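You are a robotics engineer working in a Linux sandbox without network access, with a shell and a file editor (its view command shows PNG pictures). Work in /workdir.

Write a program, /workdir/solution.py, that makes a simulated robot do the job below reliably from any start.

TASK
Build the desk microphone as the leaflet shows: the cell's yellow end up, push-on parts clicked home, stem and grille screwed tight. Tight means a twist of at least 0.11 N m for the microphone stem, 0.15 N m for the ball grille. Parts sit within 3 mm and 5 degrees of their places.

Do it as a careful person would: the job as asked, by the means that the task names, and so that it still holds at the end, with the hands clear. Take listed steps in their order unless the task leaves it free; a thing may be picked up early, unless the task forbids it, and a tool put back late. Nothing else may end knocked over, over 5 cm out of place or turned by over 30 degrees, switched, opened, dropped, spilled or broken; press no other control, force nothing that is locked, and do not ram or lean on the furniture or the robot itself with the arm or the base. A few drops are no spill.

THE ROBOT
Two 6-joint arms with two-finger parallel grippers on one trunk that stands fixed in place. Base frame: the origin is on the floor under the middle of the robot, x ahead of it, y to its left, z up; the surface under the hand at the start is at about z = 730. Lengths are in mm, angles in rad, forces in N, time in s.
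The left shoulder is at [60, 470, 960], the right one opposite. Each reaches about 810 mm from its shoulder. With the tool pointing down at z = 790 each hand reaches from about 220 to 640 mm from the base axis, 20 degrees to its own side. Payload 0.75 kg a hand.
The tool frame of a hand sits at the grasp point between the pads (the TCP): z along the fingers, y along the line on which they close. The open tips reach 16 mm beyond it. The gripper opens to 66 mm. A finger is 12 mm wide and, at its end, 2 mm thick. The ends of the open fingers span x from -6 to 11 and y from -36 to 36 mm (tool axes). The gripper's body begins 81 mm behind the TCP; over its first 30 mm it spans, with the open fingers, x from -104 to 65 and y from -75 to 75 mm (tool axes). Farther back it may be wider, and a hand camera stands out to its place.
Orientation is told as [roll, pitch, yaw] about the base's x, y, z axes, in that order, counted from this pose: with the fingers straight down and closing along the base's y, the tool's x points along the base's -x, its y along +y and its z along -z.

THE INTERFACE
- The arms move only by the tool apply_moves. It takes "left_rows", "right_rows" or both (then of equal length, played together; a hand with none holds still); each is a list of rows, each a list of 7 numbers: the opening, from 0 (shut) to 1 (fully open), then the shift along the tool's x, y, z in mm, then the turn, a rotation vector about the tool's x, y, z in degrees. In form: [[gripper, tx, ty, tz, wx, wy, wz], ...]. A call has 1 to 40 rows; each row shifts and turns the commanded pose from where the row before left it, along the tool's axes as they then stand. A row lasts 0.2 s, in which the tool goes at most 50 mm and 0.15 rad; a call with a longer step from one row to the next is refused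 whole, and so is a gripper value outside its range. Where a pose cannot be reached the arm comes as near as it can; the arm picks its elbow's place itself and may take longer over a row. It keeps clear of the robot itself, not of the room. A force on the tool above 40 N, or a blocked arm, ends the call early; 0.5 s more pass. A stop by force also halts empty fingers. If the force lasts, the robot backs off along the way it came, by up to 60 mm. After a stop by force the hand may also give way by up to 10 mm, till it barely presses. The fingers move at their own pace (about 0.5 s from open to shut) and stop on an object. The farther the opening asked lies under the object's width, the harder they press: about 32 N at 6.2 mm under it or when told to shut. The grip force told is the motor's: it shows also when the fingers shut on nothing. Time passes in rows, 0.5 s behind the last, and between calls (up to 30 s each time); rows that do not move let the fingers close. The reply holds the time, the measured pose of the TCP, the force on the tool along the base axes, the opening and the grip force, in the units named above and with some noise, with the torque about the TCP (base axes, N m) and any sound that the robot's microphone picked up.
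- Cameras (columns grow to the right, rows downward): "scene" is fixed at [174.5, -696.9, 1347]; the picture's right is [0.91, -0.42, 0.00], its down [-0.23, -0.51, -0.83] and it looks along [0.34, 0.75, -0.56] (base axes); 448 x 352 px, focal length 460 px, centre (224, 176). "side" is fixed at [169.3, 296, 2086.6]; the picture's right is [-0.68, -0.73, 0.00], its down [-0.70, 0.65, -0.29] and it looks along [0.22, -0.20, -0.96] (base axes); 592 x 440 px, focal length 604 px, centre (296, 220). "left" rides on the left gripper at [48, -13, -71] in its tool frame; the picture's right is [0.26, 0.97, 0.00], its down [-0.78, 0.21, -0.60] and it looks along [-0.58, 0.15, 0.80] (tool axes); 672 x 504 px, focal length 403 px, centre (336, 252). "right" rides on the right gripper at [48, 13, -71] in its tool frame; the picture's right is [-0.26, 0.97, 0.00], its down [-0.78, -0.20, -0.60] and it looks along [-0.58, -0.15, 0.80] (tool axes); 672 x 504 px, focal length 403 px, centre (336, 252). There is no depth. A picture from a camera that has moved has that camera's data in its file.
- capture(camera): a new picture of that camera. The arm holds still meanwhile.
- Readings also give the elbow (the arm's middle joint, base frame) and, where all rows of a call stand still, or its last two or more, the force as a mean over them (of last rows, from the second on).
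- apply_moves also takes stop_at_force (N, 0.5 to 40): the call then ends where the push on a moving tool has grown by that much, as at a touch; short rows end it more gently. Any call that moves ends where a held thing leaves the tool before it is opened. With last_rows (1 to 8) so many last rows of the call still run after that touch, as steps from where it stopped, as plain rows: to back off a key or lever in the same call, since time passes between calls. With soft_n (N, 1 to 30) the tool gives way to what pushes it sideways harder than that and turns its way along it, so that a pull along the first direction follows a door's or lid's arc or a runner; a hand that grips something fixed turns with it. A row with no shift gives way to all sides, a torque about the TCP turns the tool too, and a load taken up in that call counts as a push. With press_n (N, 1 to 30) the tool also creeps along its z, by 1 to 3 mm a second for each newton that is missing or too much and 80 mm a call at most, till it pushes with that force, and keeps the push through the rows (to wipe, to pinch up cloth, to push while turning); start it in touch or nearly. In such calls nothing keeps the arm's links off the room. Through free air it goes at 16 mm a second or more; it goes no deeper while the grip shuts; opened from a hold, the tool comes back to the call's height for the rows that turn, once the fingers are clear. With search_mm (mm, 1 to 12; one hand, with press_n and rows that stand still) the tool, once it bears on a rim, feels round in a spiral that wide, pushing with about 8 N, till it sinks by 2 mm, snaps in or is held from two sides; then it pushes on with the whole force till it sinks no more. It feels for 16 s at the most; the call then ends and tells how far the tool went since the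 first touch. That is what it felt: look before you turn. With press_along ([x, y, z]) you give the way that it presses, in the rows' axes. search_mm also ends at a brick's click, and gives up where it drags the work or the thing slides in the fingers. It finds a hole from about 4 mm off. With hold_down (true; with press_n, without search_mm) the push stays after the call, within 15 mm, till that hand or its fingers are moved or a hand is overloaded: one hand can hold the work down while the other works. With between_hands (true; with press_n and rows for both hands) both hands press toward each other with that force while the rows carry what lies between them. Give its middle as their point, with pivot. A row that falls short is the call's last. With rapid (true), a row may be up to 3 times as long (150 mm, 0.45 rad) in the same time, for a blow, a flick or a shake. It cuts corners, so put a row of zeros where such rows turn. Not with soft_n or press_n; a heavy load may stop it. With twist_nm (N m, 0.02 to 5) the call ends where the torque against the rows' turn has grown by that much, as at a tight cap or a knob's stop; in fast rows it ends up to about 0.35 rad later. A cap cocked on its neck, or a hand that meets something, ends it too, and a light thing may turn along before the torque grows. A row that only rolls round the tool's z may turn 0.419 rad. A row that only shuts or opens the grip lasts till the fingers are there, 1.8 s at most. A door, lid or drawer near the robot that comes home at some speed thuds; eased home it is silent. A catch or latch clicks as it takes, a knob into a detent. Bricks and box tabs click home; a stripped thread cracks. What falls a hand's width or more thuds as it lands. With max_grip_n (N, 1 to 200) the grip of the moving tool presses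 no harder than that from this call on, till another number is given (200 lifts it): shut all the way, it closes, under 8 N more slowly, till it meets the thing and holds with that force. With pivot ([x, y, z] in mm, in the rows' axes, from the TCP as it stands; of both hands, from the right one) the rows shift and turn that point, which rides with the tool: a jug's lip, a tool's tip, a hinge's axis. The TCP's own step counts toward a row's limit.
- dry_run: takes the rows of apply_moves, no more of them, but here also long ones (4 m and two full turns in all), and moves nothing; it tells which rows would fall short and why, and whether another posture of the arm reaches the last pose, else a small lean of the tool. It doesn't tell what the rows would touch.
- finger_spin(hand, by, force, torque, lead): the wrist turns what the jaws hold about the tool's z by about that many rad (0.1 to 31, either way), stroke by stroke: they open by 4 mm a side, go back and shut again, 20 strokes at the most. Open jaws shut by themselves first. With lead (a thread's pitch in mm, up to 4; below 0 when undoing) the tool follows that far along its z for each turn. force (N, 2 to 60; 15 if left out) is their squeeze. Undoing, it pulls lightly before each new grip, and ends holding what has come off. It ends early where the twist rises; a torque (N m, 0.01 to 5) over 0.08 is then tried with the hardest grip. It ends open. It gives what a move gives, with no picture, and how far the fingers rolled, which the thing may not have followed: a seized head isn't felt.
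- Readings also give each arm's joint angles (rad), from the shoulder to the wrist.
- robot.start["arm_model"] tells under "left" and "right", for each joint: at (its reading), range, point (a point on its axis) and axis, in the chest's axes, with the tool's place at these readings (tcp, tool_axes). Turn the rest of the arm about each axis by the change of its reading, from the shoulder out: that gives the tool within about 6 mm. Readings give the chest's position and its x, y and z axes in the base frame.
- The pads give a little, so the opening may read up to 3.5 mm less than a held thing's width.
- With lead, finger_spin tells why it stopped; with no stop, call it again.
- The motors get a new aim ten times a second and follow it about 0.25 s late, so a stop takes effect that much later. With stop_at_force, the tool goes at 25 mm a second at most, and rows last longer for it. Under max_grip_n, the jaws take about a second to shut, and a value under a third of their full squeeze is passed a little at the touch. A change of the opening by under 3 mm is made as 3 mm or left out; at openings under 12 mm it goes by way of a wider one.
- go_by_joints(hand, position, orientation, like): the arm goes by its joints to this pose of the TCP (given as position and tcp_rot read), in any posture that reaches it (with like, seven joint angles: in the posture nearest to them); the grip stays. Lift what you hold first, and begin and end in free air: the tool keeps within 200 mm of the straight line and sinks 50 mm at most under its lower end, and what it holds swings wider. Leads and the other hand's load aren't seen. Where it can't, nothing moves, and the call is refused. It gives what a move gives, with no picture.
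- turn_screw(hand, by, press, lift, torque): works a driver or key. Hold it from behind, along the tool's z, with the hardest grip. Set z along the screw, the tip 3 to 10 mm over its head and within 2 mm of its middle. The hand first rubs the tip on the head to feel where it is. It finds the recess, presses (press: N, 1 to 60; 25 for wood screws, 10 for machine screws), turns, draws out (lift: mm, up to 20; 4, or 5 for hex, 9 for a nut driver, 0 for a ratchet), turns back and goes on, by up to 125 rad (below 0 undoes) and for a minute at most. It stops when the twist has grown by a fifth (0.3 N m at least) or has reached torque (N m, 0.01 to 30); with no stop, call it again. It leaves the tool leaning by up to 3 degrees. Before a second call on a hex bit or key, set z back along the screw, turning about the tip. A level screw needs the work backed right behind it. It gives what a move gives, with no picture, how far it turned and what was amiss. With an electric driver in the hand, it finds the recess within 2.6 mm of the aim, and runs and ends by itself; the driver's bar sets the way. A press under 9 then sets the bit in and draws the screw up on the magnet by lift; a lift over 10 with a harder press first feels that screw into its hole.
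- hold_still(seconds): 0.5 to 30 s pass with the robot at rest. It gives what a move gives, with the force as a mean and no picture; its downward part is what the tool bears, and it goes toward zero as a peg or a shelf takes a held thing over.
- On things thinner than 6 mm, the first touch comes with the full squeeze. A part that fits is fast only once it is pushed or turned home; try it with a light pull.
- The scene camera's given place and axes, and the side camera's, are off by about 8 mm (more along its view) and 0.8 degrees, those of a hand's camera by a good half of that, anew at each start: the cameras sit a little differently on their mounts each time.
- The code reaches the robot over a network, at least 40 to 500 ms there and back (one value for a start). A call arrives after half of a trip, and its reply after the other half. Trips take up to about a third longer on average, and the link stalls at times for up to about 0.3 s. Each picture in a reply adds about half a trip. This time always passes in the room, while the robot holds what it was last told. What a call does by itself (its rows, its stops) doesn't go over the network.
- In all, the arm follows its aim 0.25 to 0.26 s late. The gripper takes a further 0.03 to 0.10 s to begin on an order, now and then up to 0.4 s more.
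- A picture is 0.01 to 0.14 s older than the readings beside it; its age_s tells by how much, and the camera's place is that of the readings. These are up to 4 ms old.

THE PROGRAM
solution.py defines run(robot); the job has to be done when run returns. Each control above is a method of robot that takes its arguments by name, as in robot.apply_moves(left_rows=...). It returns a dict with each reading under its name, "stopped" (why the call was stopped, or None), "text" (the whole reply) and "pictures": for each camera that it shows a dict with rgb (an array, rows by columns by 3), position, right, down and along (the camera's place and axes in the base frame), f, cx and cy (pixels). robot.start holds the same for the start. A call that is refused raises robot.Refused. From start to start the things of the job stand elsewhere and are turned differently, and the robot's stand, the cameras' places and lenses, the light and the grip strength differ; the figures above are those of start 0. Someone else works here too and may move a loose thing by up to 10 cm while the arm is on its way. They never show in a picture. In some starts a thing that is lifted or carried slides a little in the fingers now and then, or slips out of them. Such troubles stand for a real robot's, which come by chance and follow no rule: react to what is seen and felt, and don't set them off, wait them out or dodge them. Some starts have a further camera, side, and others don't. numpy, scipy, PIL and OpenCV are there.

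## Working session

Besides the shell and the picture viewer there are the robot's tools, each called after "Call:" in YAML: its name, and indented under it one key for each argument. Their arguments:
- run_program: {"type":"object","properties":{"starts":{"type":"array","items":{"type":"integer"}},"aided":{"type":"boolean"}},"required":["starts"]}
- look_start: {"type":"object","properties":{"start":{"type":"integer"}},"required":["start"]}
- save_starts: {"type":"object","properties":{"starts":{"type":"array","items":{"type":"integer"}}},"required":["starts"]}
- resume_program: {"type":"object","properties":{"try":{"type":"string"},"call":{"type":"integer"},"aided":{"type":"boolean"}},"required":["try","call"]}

Start 0 reads:
clock: 0.0
left_position: [378.0, 176.2, 999.0]
left_tcp_rot: [0.014, 0.017, -0.004]
left_ft_force: [0.2, -0.2, 0.2]
left_wrist_torque: [0.02, 0.03, 0.0]
left_width: 65.9
left_grasp_force: 0.0
left_joint angles: [0.745, 0.278, 0.0, 1.407, 0.002, 1.48, 0.742]
left_elbow: [162.0, 375.0, 1232.2]
right_position: [328.0, -128.3, 1002.0]
right_tcp_rot: [-0.014, 0.014, 0.005]
right_ft_force: [0.7, 0.5, -0.3]
right_wrist_torque: [0.0, 0.0, -0.01]
right_width: 65.9
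right_grasp_force: 0.1
right_joint angles: [0.904, 0.279, 0.0, 1.393, 0.003, 1.491, 0.897]
right_elbow: [146.8, -359.9, 1231.9]
chest position: [0.1, 0.1, 960.1]
chest axes: [[1.0, 0.0, 0.0], [0.0, 1.0, 0.0], [0.0, 0.0, 1.0]]
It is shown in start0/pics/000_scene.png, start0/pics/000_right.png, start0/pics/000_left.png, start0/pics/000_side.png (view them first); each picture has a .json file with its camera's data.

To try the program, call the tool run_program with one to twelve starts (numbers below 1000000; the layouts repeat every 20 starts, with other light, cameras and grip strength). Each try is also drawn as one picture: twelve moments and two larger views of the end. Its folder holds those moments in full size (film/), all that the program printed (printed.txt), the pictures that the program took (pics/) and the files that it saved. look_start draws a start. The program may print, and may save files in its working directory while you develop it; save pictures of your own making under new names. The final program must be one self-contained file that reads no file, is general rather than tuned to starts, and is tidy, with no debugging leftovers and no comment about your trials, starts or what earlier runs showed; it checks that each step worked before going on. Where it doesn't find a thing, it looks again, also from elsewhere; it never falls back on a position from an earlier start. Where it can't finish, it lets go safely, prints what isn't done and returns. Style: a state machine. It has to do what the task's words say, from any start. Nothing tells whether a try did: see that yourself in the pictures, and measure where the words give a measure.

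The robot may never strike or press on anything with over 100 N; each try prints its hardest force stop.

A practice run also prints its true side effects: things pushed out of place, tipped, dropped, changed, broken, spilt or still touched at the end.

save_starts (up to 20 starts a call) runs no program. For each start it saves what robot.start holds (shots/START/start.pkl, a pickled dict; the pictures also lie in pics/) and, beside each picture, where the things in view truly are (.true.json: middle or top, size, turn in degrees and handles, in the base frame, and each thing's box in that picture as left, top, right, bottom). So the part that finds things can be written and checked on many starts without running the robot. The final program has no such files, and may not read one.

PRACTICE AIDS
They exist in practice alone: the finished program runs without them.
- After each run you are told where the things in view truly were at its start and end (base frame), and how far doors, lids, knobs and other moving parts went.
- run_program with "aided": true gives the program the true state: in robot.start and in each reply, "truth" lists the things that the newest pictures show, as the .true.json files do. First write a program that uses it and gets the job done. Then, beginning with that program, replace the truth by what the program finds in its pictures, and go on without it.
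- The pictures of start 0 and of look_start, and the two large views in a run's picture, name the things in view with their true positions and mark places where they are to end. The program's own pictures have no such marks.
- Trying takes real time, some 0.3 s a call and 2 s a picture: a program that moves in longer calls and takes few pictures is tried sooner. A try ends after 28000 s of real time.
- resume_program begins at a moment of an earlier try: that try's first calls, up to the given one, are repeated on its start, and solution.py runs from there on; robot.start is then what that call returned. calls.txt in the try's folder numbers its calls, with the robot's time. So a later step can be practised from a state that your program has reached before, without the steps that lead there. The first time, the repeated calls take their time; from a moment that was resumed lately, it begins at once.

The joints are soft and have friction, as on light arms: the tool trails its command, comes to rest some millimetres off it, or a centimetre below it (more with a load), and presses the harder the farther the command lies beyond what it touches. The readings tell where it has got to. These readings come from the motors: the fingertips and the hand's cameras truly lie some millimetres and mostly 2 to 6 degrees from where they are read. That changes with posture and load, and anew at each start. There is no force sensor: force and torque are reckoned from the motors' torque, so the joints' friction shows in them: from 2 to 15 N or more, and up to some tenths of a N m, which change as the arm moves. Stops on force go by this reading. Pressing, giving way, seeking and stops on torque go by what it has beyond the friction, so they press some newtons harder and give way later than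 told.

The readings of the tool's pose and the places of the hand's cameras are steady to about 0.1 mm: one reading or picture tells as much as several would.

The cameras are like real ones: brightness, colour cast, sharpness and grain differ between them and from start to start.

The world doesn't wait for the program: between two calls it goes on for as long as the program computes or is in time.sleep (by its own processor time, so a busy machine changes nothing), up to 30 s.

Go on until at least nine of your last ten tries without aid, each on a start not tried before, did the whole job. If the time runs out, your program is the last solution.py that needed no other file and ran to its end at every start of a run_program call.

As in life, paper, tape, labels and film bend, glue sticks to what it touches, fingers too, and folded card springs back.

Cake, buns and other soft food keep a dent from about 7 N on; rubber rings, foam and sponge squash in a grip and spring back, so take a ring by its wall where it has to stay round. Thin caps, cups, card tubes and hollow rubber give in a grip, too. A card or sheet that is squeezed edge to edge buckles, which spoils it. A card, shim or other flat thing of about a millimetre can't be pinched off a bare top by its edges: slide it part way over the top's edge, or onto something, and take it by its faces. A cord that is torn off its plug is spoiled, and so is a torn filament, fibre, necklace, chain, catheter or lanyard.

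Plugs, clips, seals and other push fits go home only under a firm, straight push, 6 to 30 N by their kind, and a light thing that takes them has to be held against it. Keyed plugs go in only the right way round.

```bash
cd /workdir; ls -laR . | head -50; for f in start0/pics/*.json; do echo $f; cat $f; echo; done; nproc; free -g; python3 -V
```

```text
.:
total 16
drwxr-xr-x  4 agent agent 4096 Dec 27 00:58 .
drwxr-xr-x 22 root  root  4096 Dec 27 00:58 ..
drwxr-xr-x  2 agent agent 4096 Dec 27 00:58 pics
drwxr-xr-x  3 agent agent 4096 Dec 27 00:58 start0

./pics:
total 8
drwxr-xr-x 2 agent agent 4096 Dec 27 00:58 .
drwxr-xr-x 4 agent agent 4096 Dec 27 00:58 ..

./start0:
total 12
drwxr-xr-x 3 agent agent 4096 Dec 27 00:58 .
drwxr-xr-x 4 agent agent 4096 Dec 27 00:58 ..
drwxr-xr-x 2 agent agent 4096 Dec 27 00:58 pics

./start0/pics:
total 1564
drwxr-xr-x 2 agent agent   4096 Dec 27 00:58 .
drwxr-xr-x 3 agent agent   4096 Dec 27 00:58 ..
-rw-r--r-- 1 agent agent    193 Jan  1  1970 000_left.json
-rw-r--r-- 1 agent agent 505241 Jan  1  1970 000_left.png
-rw-r--r-- 1 agent agent    198 Jan  1  1970 000_right.json
-rw-r--r-- 1 agent agent 448954 Jan  1  1970 000_right.png
-rw-r--r-- 1 agent agent    195 Jan  1  1970 000_scene.json
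-rw-r--r-- 1 agent agent 256537 Jan  1  1970 000_scene.png
-rw-r--r-- 1 agent agent    197 Jan  1  1970 000_side.json
-rw-r--r-- 1 agent agent 358866 Jan  1  1970 000_side.png
start0/pics/000_left.json
{"position": [331.5, 163.2, 1069.9], "right": [-0.253, 0.9673, 0.0176], "down": [0.786, 0.195, 0.5867], "along": [0.5641, 0.1622, -0.8096], "f": 402.8, "cx": 336.0, "cy": 252.0, "age_s": 0.045}
start0/pics/000_right.json
{"position": [281.7, -115.0, 1073.3], "right": [0.2501, 0.968, -0.0174], "down": [0.7852, -0.1922, 0.5887], "along": [0.5666, -0.1609, -0.8081], "f": 402.8, "cx": 336.0, "cy": 252.0, "age_s": 0.053}
start0/pics/000_scene.json
{"position": [174.5, -696.9, 1347.0], "right": [0.9092, -0.4164, 0.0], "down": [-0.2335, -0.5099, -0.828], "along": [0.3448, 0.7528, -0.5608], "f": 460.5, "cx": 224.0, "cy": 176.0, "age_s": 0.08}
start0/pics/000_side.json
{"position": [169.3, 296.0, 2086.6], "right": [-0.6806, -0.7326, 0.0], "down": [-0.7001, 0.6504, -0.2946], "along": [0.2158, -0.2005, -0.9556], "f": 604.4, "cx": 296.0, "cy": 220.0, "age_s": 0.097}
2
               total        used        free      shared  buff/cache   available
Mem:               3           0           3           0           0           3
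Swap:              0           0           0
Python 3.13.15
```

View /workdir/start0/pics/000_scene.png

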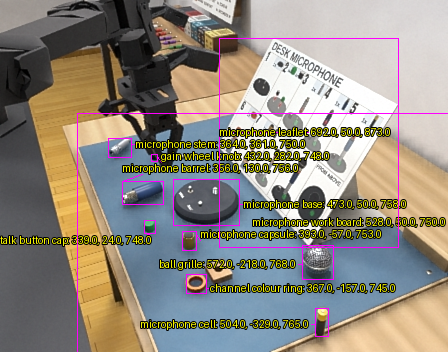

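View /workdir/start0/pics/000_right.png

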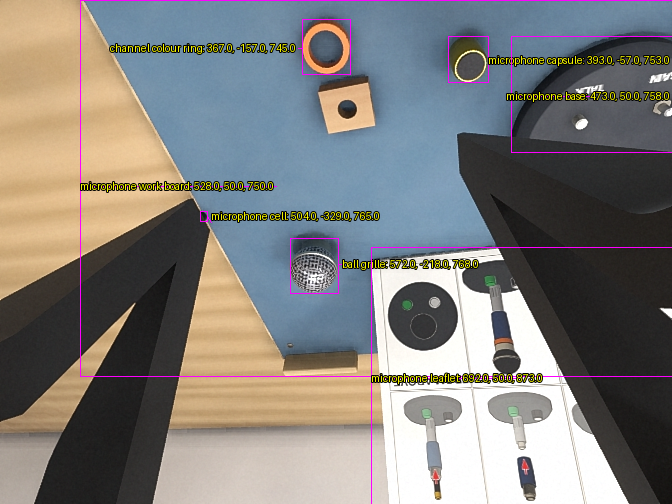

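View /workdir/start0/pics/000_left.png

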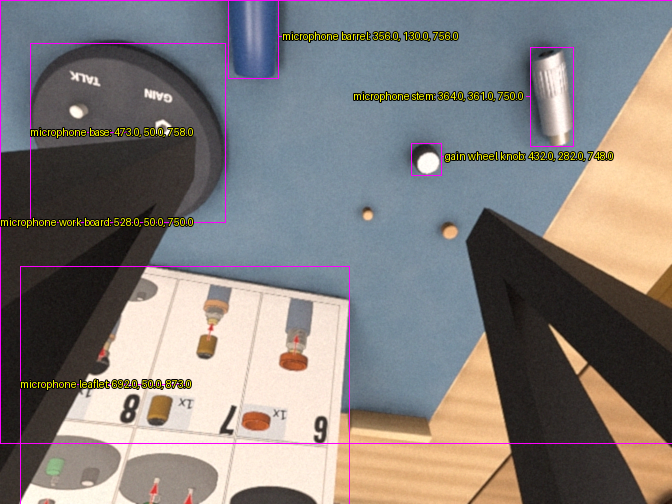

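View /workdir/start0/pics/000_side.png

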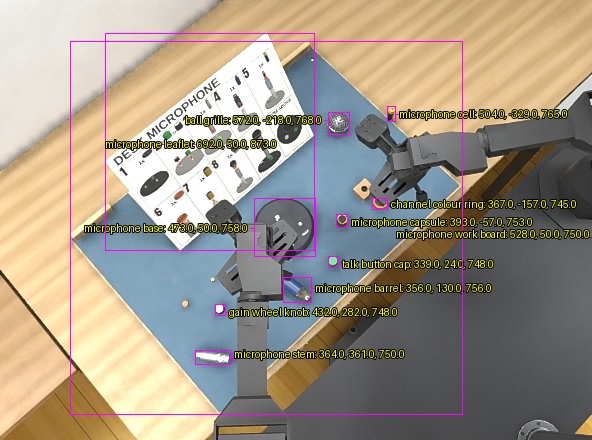

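Call:
save_starts:
  starts: [0,1,2,3,4,5,6,7,8,9,10,11,12,13,14,15,16,17,18,19]

```text
shots/0: start.pkl, pics/000_scene.true.json, pics/000_right.true.json, pics/000_left.true.json, pics/000_side.true.json
shots/1: start.pkl, pics/000_scene.true.json, pics/000_right.true.json, pics/000_left.true.json, pics/000_side.true.json
shots/2: start.pkl, pics/000_scene.true.json, pics/000_right.true.json, pics/000_left.true.json, pics/000_side.true.json
shots/3: start.pkl, pics/000_scene.true.json, pics/000_right.true.json, pics/000_left.true.json, pics/000_side.true.json
shots/4: start.pkl, pics/000_scene.true.json, pics/000_right.true.json, pics/000_left.true.json, pics/000_side.true.json
shots/5: start.pkl, pics/000_scene.true.json, pics/000_right.true.json, pics/000_left.true.json, pics/000_side.true.json
shots/6: start.pkl, pics/000_scene.true.json, pics/000_right.true.json, pics/000_left.true.json, pics/000_side.true.json
shots/7: start.pkl, pics/000_scene.true.json, pics/000_right.true.json, pics/000_left.true.json, pics/000_side.true.json
shots/8: start.pkl, pics/000_scene.true.json, pics/000_right.true.json, pics/000_left.true.json, pics/000_side.true.json
shots/9: start.pkl, pics/000_scene.true.json, pics/000_right.true.json, pics/000_left.true.json, pics/000_side.true.json
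shots/10: start.pkl, pics/000_scene.true.json, pics/000_right.true.json, pics/000_left.true.json, pics/000_side.true.json
shots/11: start.pkl, pics/000_scene.true.json, pics/000_right.true.json, pics/000_left.true.json, pics/000_side.true.json
shots/12: start.pkl, pics/000_scene.true.json, pics/000_right.true.json, pics/000_left.true.json, pics/000_side.true.json
shots/13: start.pkl, pics/000_scene.true.json, pics/000_right.true.json, pics/000_left.true.json, pics/000_side.true.json
shots/14: start.pkl, pics/000_scene.true.json, pics/000_right.true.json, pics/000_left.true.json, pics/000_side.true.json
shots/15: start.pkl, pics/000_scene.true.json, pics/000_right.true.json, pics/000_left.true.json, pics/000_side.true.json
shots/16: start.pkl, pics/000_scene.true.json, pics/000_right.true.json, pics/000_left.true.json, pics/000_side.true.json
shots/17: start.pkl, pics/000_scene.true.json, pics/000_right.true.json, pics/000_left.true.json, pics/000_side.true.json
shots/18: start.pkl, pics/000_scene.true.json, pics/000_right.true.json, pics/000_left.true.json, pics/000_side.true.json
shots/19: start.pkl, pics/000_scene.true.json, pics/000_right.true.json, pics/000_left.true.json, pics/000_side.true.json
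```

```bash
cd /workdir; ls -la shots/0 shots/0/pics; cat shots/0/pics/000_side.true.json; echo; python3 -c "
import pickle
s=pickle.load(open('shots/0/start.pkl','rb'))
for k,v in s.items():
    if k=='pictures':
        for c,p in v.items(): print(c,{a:(b.shape if a=='rgb' else b) for a,b in p.items()})
    else: print(k,':',v)
"; pip list 2>/dev/null
```

```text
shots/0:
total 3228
drwxr-xr-x  3 agent agent    4096 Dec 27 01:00 .
drwxr-xr-x 22 agent agent    4096 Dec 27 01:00 ..
drwxr-xr-x  2 agent agent    4096 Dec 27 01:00 pics
-rw-r--r--  1 agent agent 3291651 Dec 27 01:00 start.pkl

shots/0/pics:
total 1608
drwxr-xr-x 2 agent agent   4096 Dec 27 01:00 .
drwxr-xr-x 3 agent agent   4096 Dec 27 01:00 ..
-rw-r--r-- 1 agent agent    193 Jan  1  1970 000_left.json
-rw-r--r-- 1 agent agent 531911 Jan  1  1970 000_left.png
-rw-r--r-- 1 agent agent   1807 Jan  1  1970 000_left.true.json
-rw-r--r-- 1 agent agent    198 Jan  1  1970 000_right.json
-rw-r--r-- 1 agent agent 462131 Jan  1  1970 000_right.png
-rw-r--r-- 1 agent agent   1839 Jan  1  1970 000_right.true.json
-rw-r--r-- 1 agent agent    195 Jan  1  1970 000_scene.json
-rw-r--r-- 1 agent agent 247094 Jan  1  1970 000_scene.png
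-rw-r--r-- 1 agent agent   1961 Jan  1  1970 000_scene.true.json
-rw-r--r-- 1 agent agent    197 Jan  1  1970 000_side.json
-rw-r--r-- 1 agent agent 357604 Jan  1  1970 000_side.png
-rw-r--r-- 1 agent agent   1960 Jan  1  1970 000_side.true.json
{"time_s": 0.0, "things": [{"name": "microphone cell", "centre": [504.0, -329.0, 765.0], "size": [14.0, 14.0, 50.0], "yaw": 100.0, "tilt": 0, "foot_top_z": [740.0, 790.0], "box": [387, 106, 395, 121]}, {"name": "channel colour ring", "centre": [367.0, -157.0, 745.0], "size": [35.0, 35.0, 10.0], "yaw": 122.0, "tilt": 0, "foot_top_z": [740.0, 750.0], "box": [372, 198, 387, 209]}, {"name": "gain wheel knob", "centre": [432.0, 282.0, 748.0], "size": [22.0, 22.0, 17.0], "yaw": -44.0, "tilt": 0, "foot_top_z": [740.0, 757.0], "box": [215, 304, 225, 315]}, {"name": "talk button cap", "centre": [339.0, 24.0, 748.0], "size": [22.0, 22.0, 16.0], "yaw": -111.0, "tilt": 0, "foot_top_z": [740.0, 756.0], "box": [328, 256, 338, 267]}, {"name": "microphone stem", "centre": [364.0, 361.0, 750.0], "size": [21.0, 21.0, 72.0], "yaw": 39.0, "tilt": 90, "foot_top_z": [740.0, 761.0], "box": [195, 350, 230, 364]}, {"name": "microphone barrel", "centre": [356.0, 130.0, 756.0], "size": [32.0, 32.0, 87.0], "yaw": 9.0, "tilt": 90, "foot_top_z": [740.0, 772.0], "box": [283, 277, 311, 302]}, {"name": "ball grille", "centre": [572.0, -218.0, 768.0], "size": [49.0, 49.0, 56.0], "yaw": -110.0, "tilt": 0, "foot_top_z": [740.0, 795.0], "box": [328, 112, 349, 134]}, {"name": "microphone capsule", "centre": [393.0, -57.0, 753.0], "size": [24.0, 24.0, 27.0], "yaw": 159.0, "tilt": 0, "foot_top_z": [740.0, 767.0], "box": [336, 214, 347, 227]}, {"name": "microphone base", "centre": [473.0, 50.0, 758.0], "size": [140.0, 140.0, 36.0], "yaw": -90.0, "tilt": 0, "foot_top_z":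 [740.0, 776.0], "box": [254, 198, 315, 256]}, {"name": "microphone work board", "centre": [528.0, 50.0, 750.0], "size": [760.0, 530.0, 40.0], "yaw": -90.0, "tilt": 0, "foot_top_z": [730.0, 770.0], "box": [70, 41, 462, 414]}, {"name": "microphone leaflet", "centre": [692.0, 50.0, 873.0], "size": [420.0, 193.0, 265.0], "yaw": -90.0, "tilt": 0, "foot_top_z": [740.0, 1005.0], "box": [105, 33, 314, 250]}]}
stopped : None
text : clock: 0.0
left_position: [378.0, 176.2, 999.0]
left_tcp_rot: [0.014, 0.017, -0.004]
left_ft_force: [0.2, -0.2, 0.2]
left_wrist_torque: [0.02, 0.03, 0.0]
left_width: 65.9
left_grasp_force: 0.0
left_joint angles: [0.745, 0.278, 0.0, 1.407, 0.002, 1.48, 0.742]
left_elbow: [162.0, 375.0, 1232.2]
right_position: [328.0, -128.3, 1002.0]
right_tcp_rot: [-0.014, 0.014, 0.005]
right_ft_force: [0.7, 0.5, -0.3]
right_wrist_torque: [0.0, 0.0, -0.01]
right_width: 65.9
right_grasp_force: 0.1
right_joint angles: [0.904, 0.279, 0.0, 1.393, 0.003, 1.491, 0.897]
right_elbow: [146.8, -359.9, 1231.9]
chest position: [0.1, 0.1, 960.1]
chest axes: [[1.0, 0.0, 0.0], [0.0, 1.0, 0.0], [0.0, 0.0, 1.0]]
clock : 0.0
left_position : [378.0, 176.2, 999.0]
left_tcp_rot : [0.014, 0.017, -0.004]
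left_ft_force : [0.2, -0.2, 0.2]
left_wrist_torque : [0.02, 0.03, 0.0]
left_width : 65.9
left_grasp_force : 0.0
left_joint angles : [0.745, 0.278, 0.0, 1.407, 0.002, 1.48, 0.742]
left_elbow : [162.0, 375.0, 1232.2]
right_position : [328.0, -128.3, 1002.0]
right_tcp_rot : [-0.014, 0.014, 0.005]
right_ft_force : [0.7, 0.5, -0.3]
right_wrist_torque : [0.0, 0.0, -0.01]
right_width : 65.9
right_grasp_force : 0.1
right_joint angles : [0.904, 0.279, 0.0, 1.393, 0.003, 1.491, 0.897]
right_elbow : [146.8, -359.9, 1231.9]
chest position : [0.1, 0.1, 960.1]
chest axes : [[1.0, 0.0, 0.0], [0.0, 1.0, 0.0], [0.0, 0.0, 1.0]]
scene {'position': array([ 174.5, -696.9, 1347. ]), 'right': array([ 0.9092, -0.4164,  0.    ]), 'down': array([-0.2335, -0.5099, -0.828 ]), 'along': array([ 0.3448,  0.7528, -0.5608]), 'f': 460.5, 'cx': 224.0, 'cy': 176.0, 'age_s': 0.08, 'rgb': (352, 448, 3)}
right {'position': array([ 281.7, -115. , 1073.3]), 'right': array([ 0.2501,  0.968 , -0.0174]), 'down': array([ 0.7852, -0.1922,  0.5887]), 'along': array([ 0.5666, -0.1609, -0.8081]), 'f': 402.8, 'cx': 336.0, 'cy': 252.0, 'age_s': 0.053, 'rgb': (504, 672, 3)}
left {'position': array([ 331.5,  163.2, 1069.9]), 'right': array([-0.253 ,  0.9673,  0.0176]), 'down': array([0.786 , 0.195 , 0.5867]), 'along': array([ 0.5641,  0.1622, -0.8096]), 'f': 402.8, 'cx': 336.0, 'cy': 252.0, 'age_s': 0.045, 'rgb': (504, 672, 3)}
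side {'position': array([ 169.3,  296. , 2086.6]), 'right': array([-0.6806, -0.7326,  0.    ]), 'down': array([-0.7001,  0.6504, -0.2946]), 'along': array([ 0.2158, -0.2005, -0.9556]), 'f': 604.4, 'cx': 296.0, 'cy': 220.0, 'age_s': 0.097, 'rgb': (440, 592, 3)}
arm_model : {'left': {'at': [0.74526, 0.27716, 0.0, 1.40586, 0.00209, 1.48074, 0.74124], 'range': [[-3.05433, 3.05433], [-1.81514, 1.22173], [0.0, 0.0], [0.03491, 3.10669], [-3.05433, 3.05433], [-1.8326, 2.19911], [-3.05433, 3.05433]], 'point': [[60.0, 470.0, -48.1], [60.0, 470.0, 0.0], [60.0, 470.0, 0.0], [162.4, 375.5, 272.3], [308.5, 240.7, 249.8], [381.5, 173.3, 238.6], [379.6, 174.7, 133.9]], 'axis': [[0.0, 0.0, -1.0], [0.6782, 0.7349, 0.0], [0.0, 0.0, 0.0], [0.6782, 0.7349, 0.0], [-0.7302, 0.6739, 0.1121], [0.678, 0.735, -0.0021], [0.0178, -0.0135, 0.9998]], 'slides': [False, False, False, False, False, False, False], 'tcp': [378.0, 176.0, 38.9], 'tool_axes': [[-0.9999, 0.003, 0.017], [0.0033, 0.9999, 0.0135], [-0.017, 0.0135, -0.9998]]}, 'right': {'at': [0.90443, 0.27943, 0.0, 1.39242, 0.00297, 1.49103, 0.89762], 'range': [[-3.05433, 3.05433], [-1.81514, 1.22173], [0.0, 0.0], [0.03491, 3.10669], [-3.05433, 3.05433], [-1.8326, 2.19911], [-3.05433, 3.05433]], 'point': [[60.0, -470.0, -48.0], [60.0, -470.0, 0.0], [60.0, -470.0, 0.0], [146.5, -360.0, 271.9], [269.5, -203.6, 251.8], [331.0, -125.3, 241.7], [329.4, -126.9, 137.0]], 'axis': [[0.0, 0.0, 1.0], [-0.7861, 0.6181, 0.0], [0.0, 0.0, 0.0], [-0.7861, 0.6181, 0.0], [0.615, 0.7821, -0.1008], [-0.7859, 0.6183, 0.0029], [-0.0154, -0.0148, -0.9998]], 'slides': [False, False, False, False, False, False, False], 'tcp': [328.0, -128.3, 42.0], 'tool_axes': [[-0.9999, -0.0058, 0.0147], [-0.006, 0.9999, -0.0147], [-0.0146, -0.0148, -0.9998]]}}
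```

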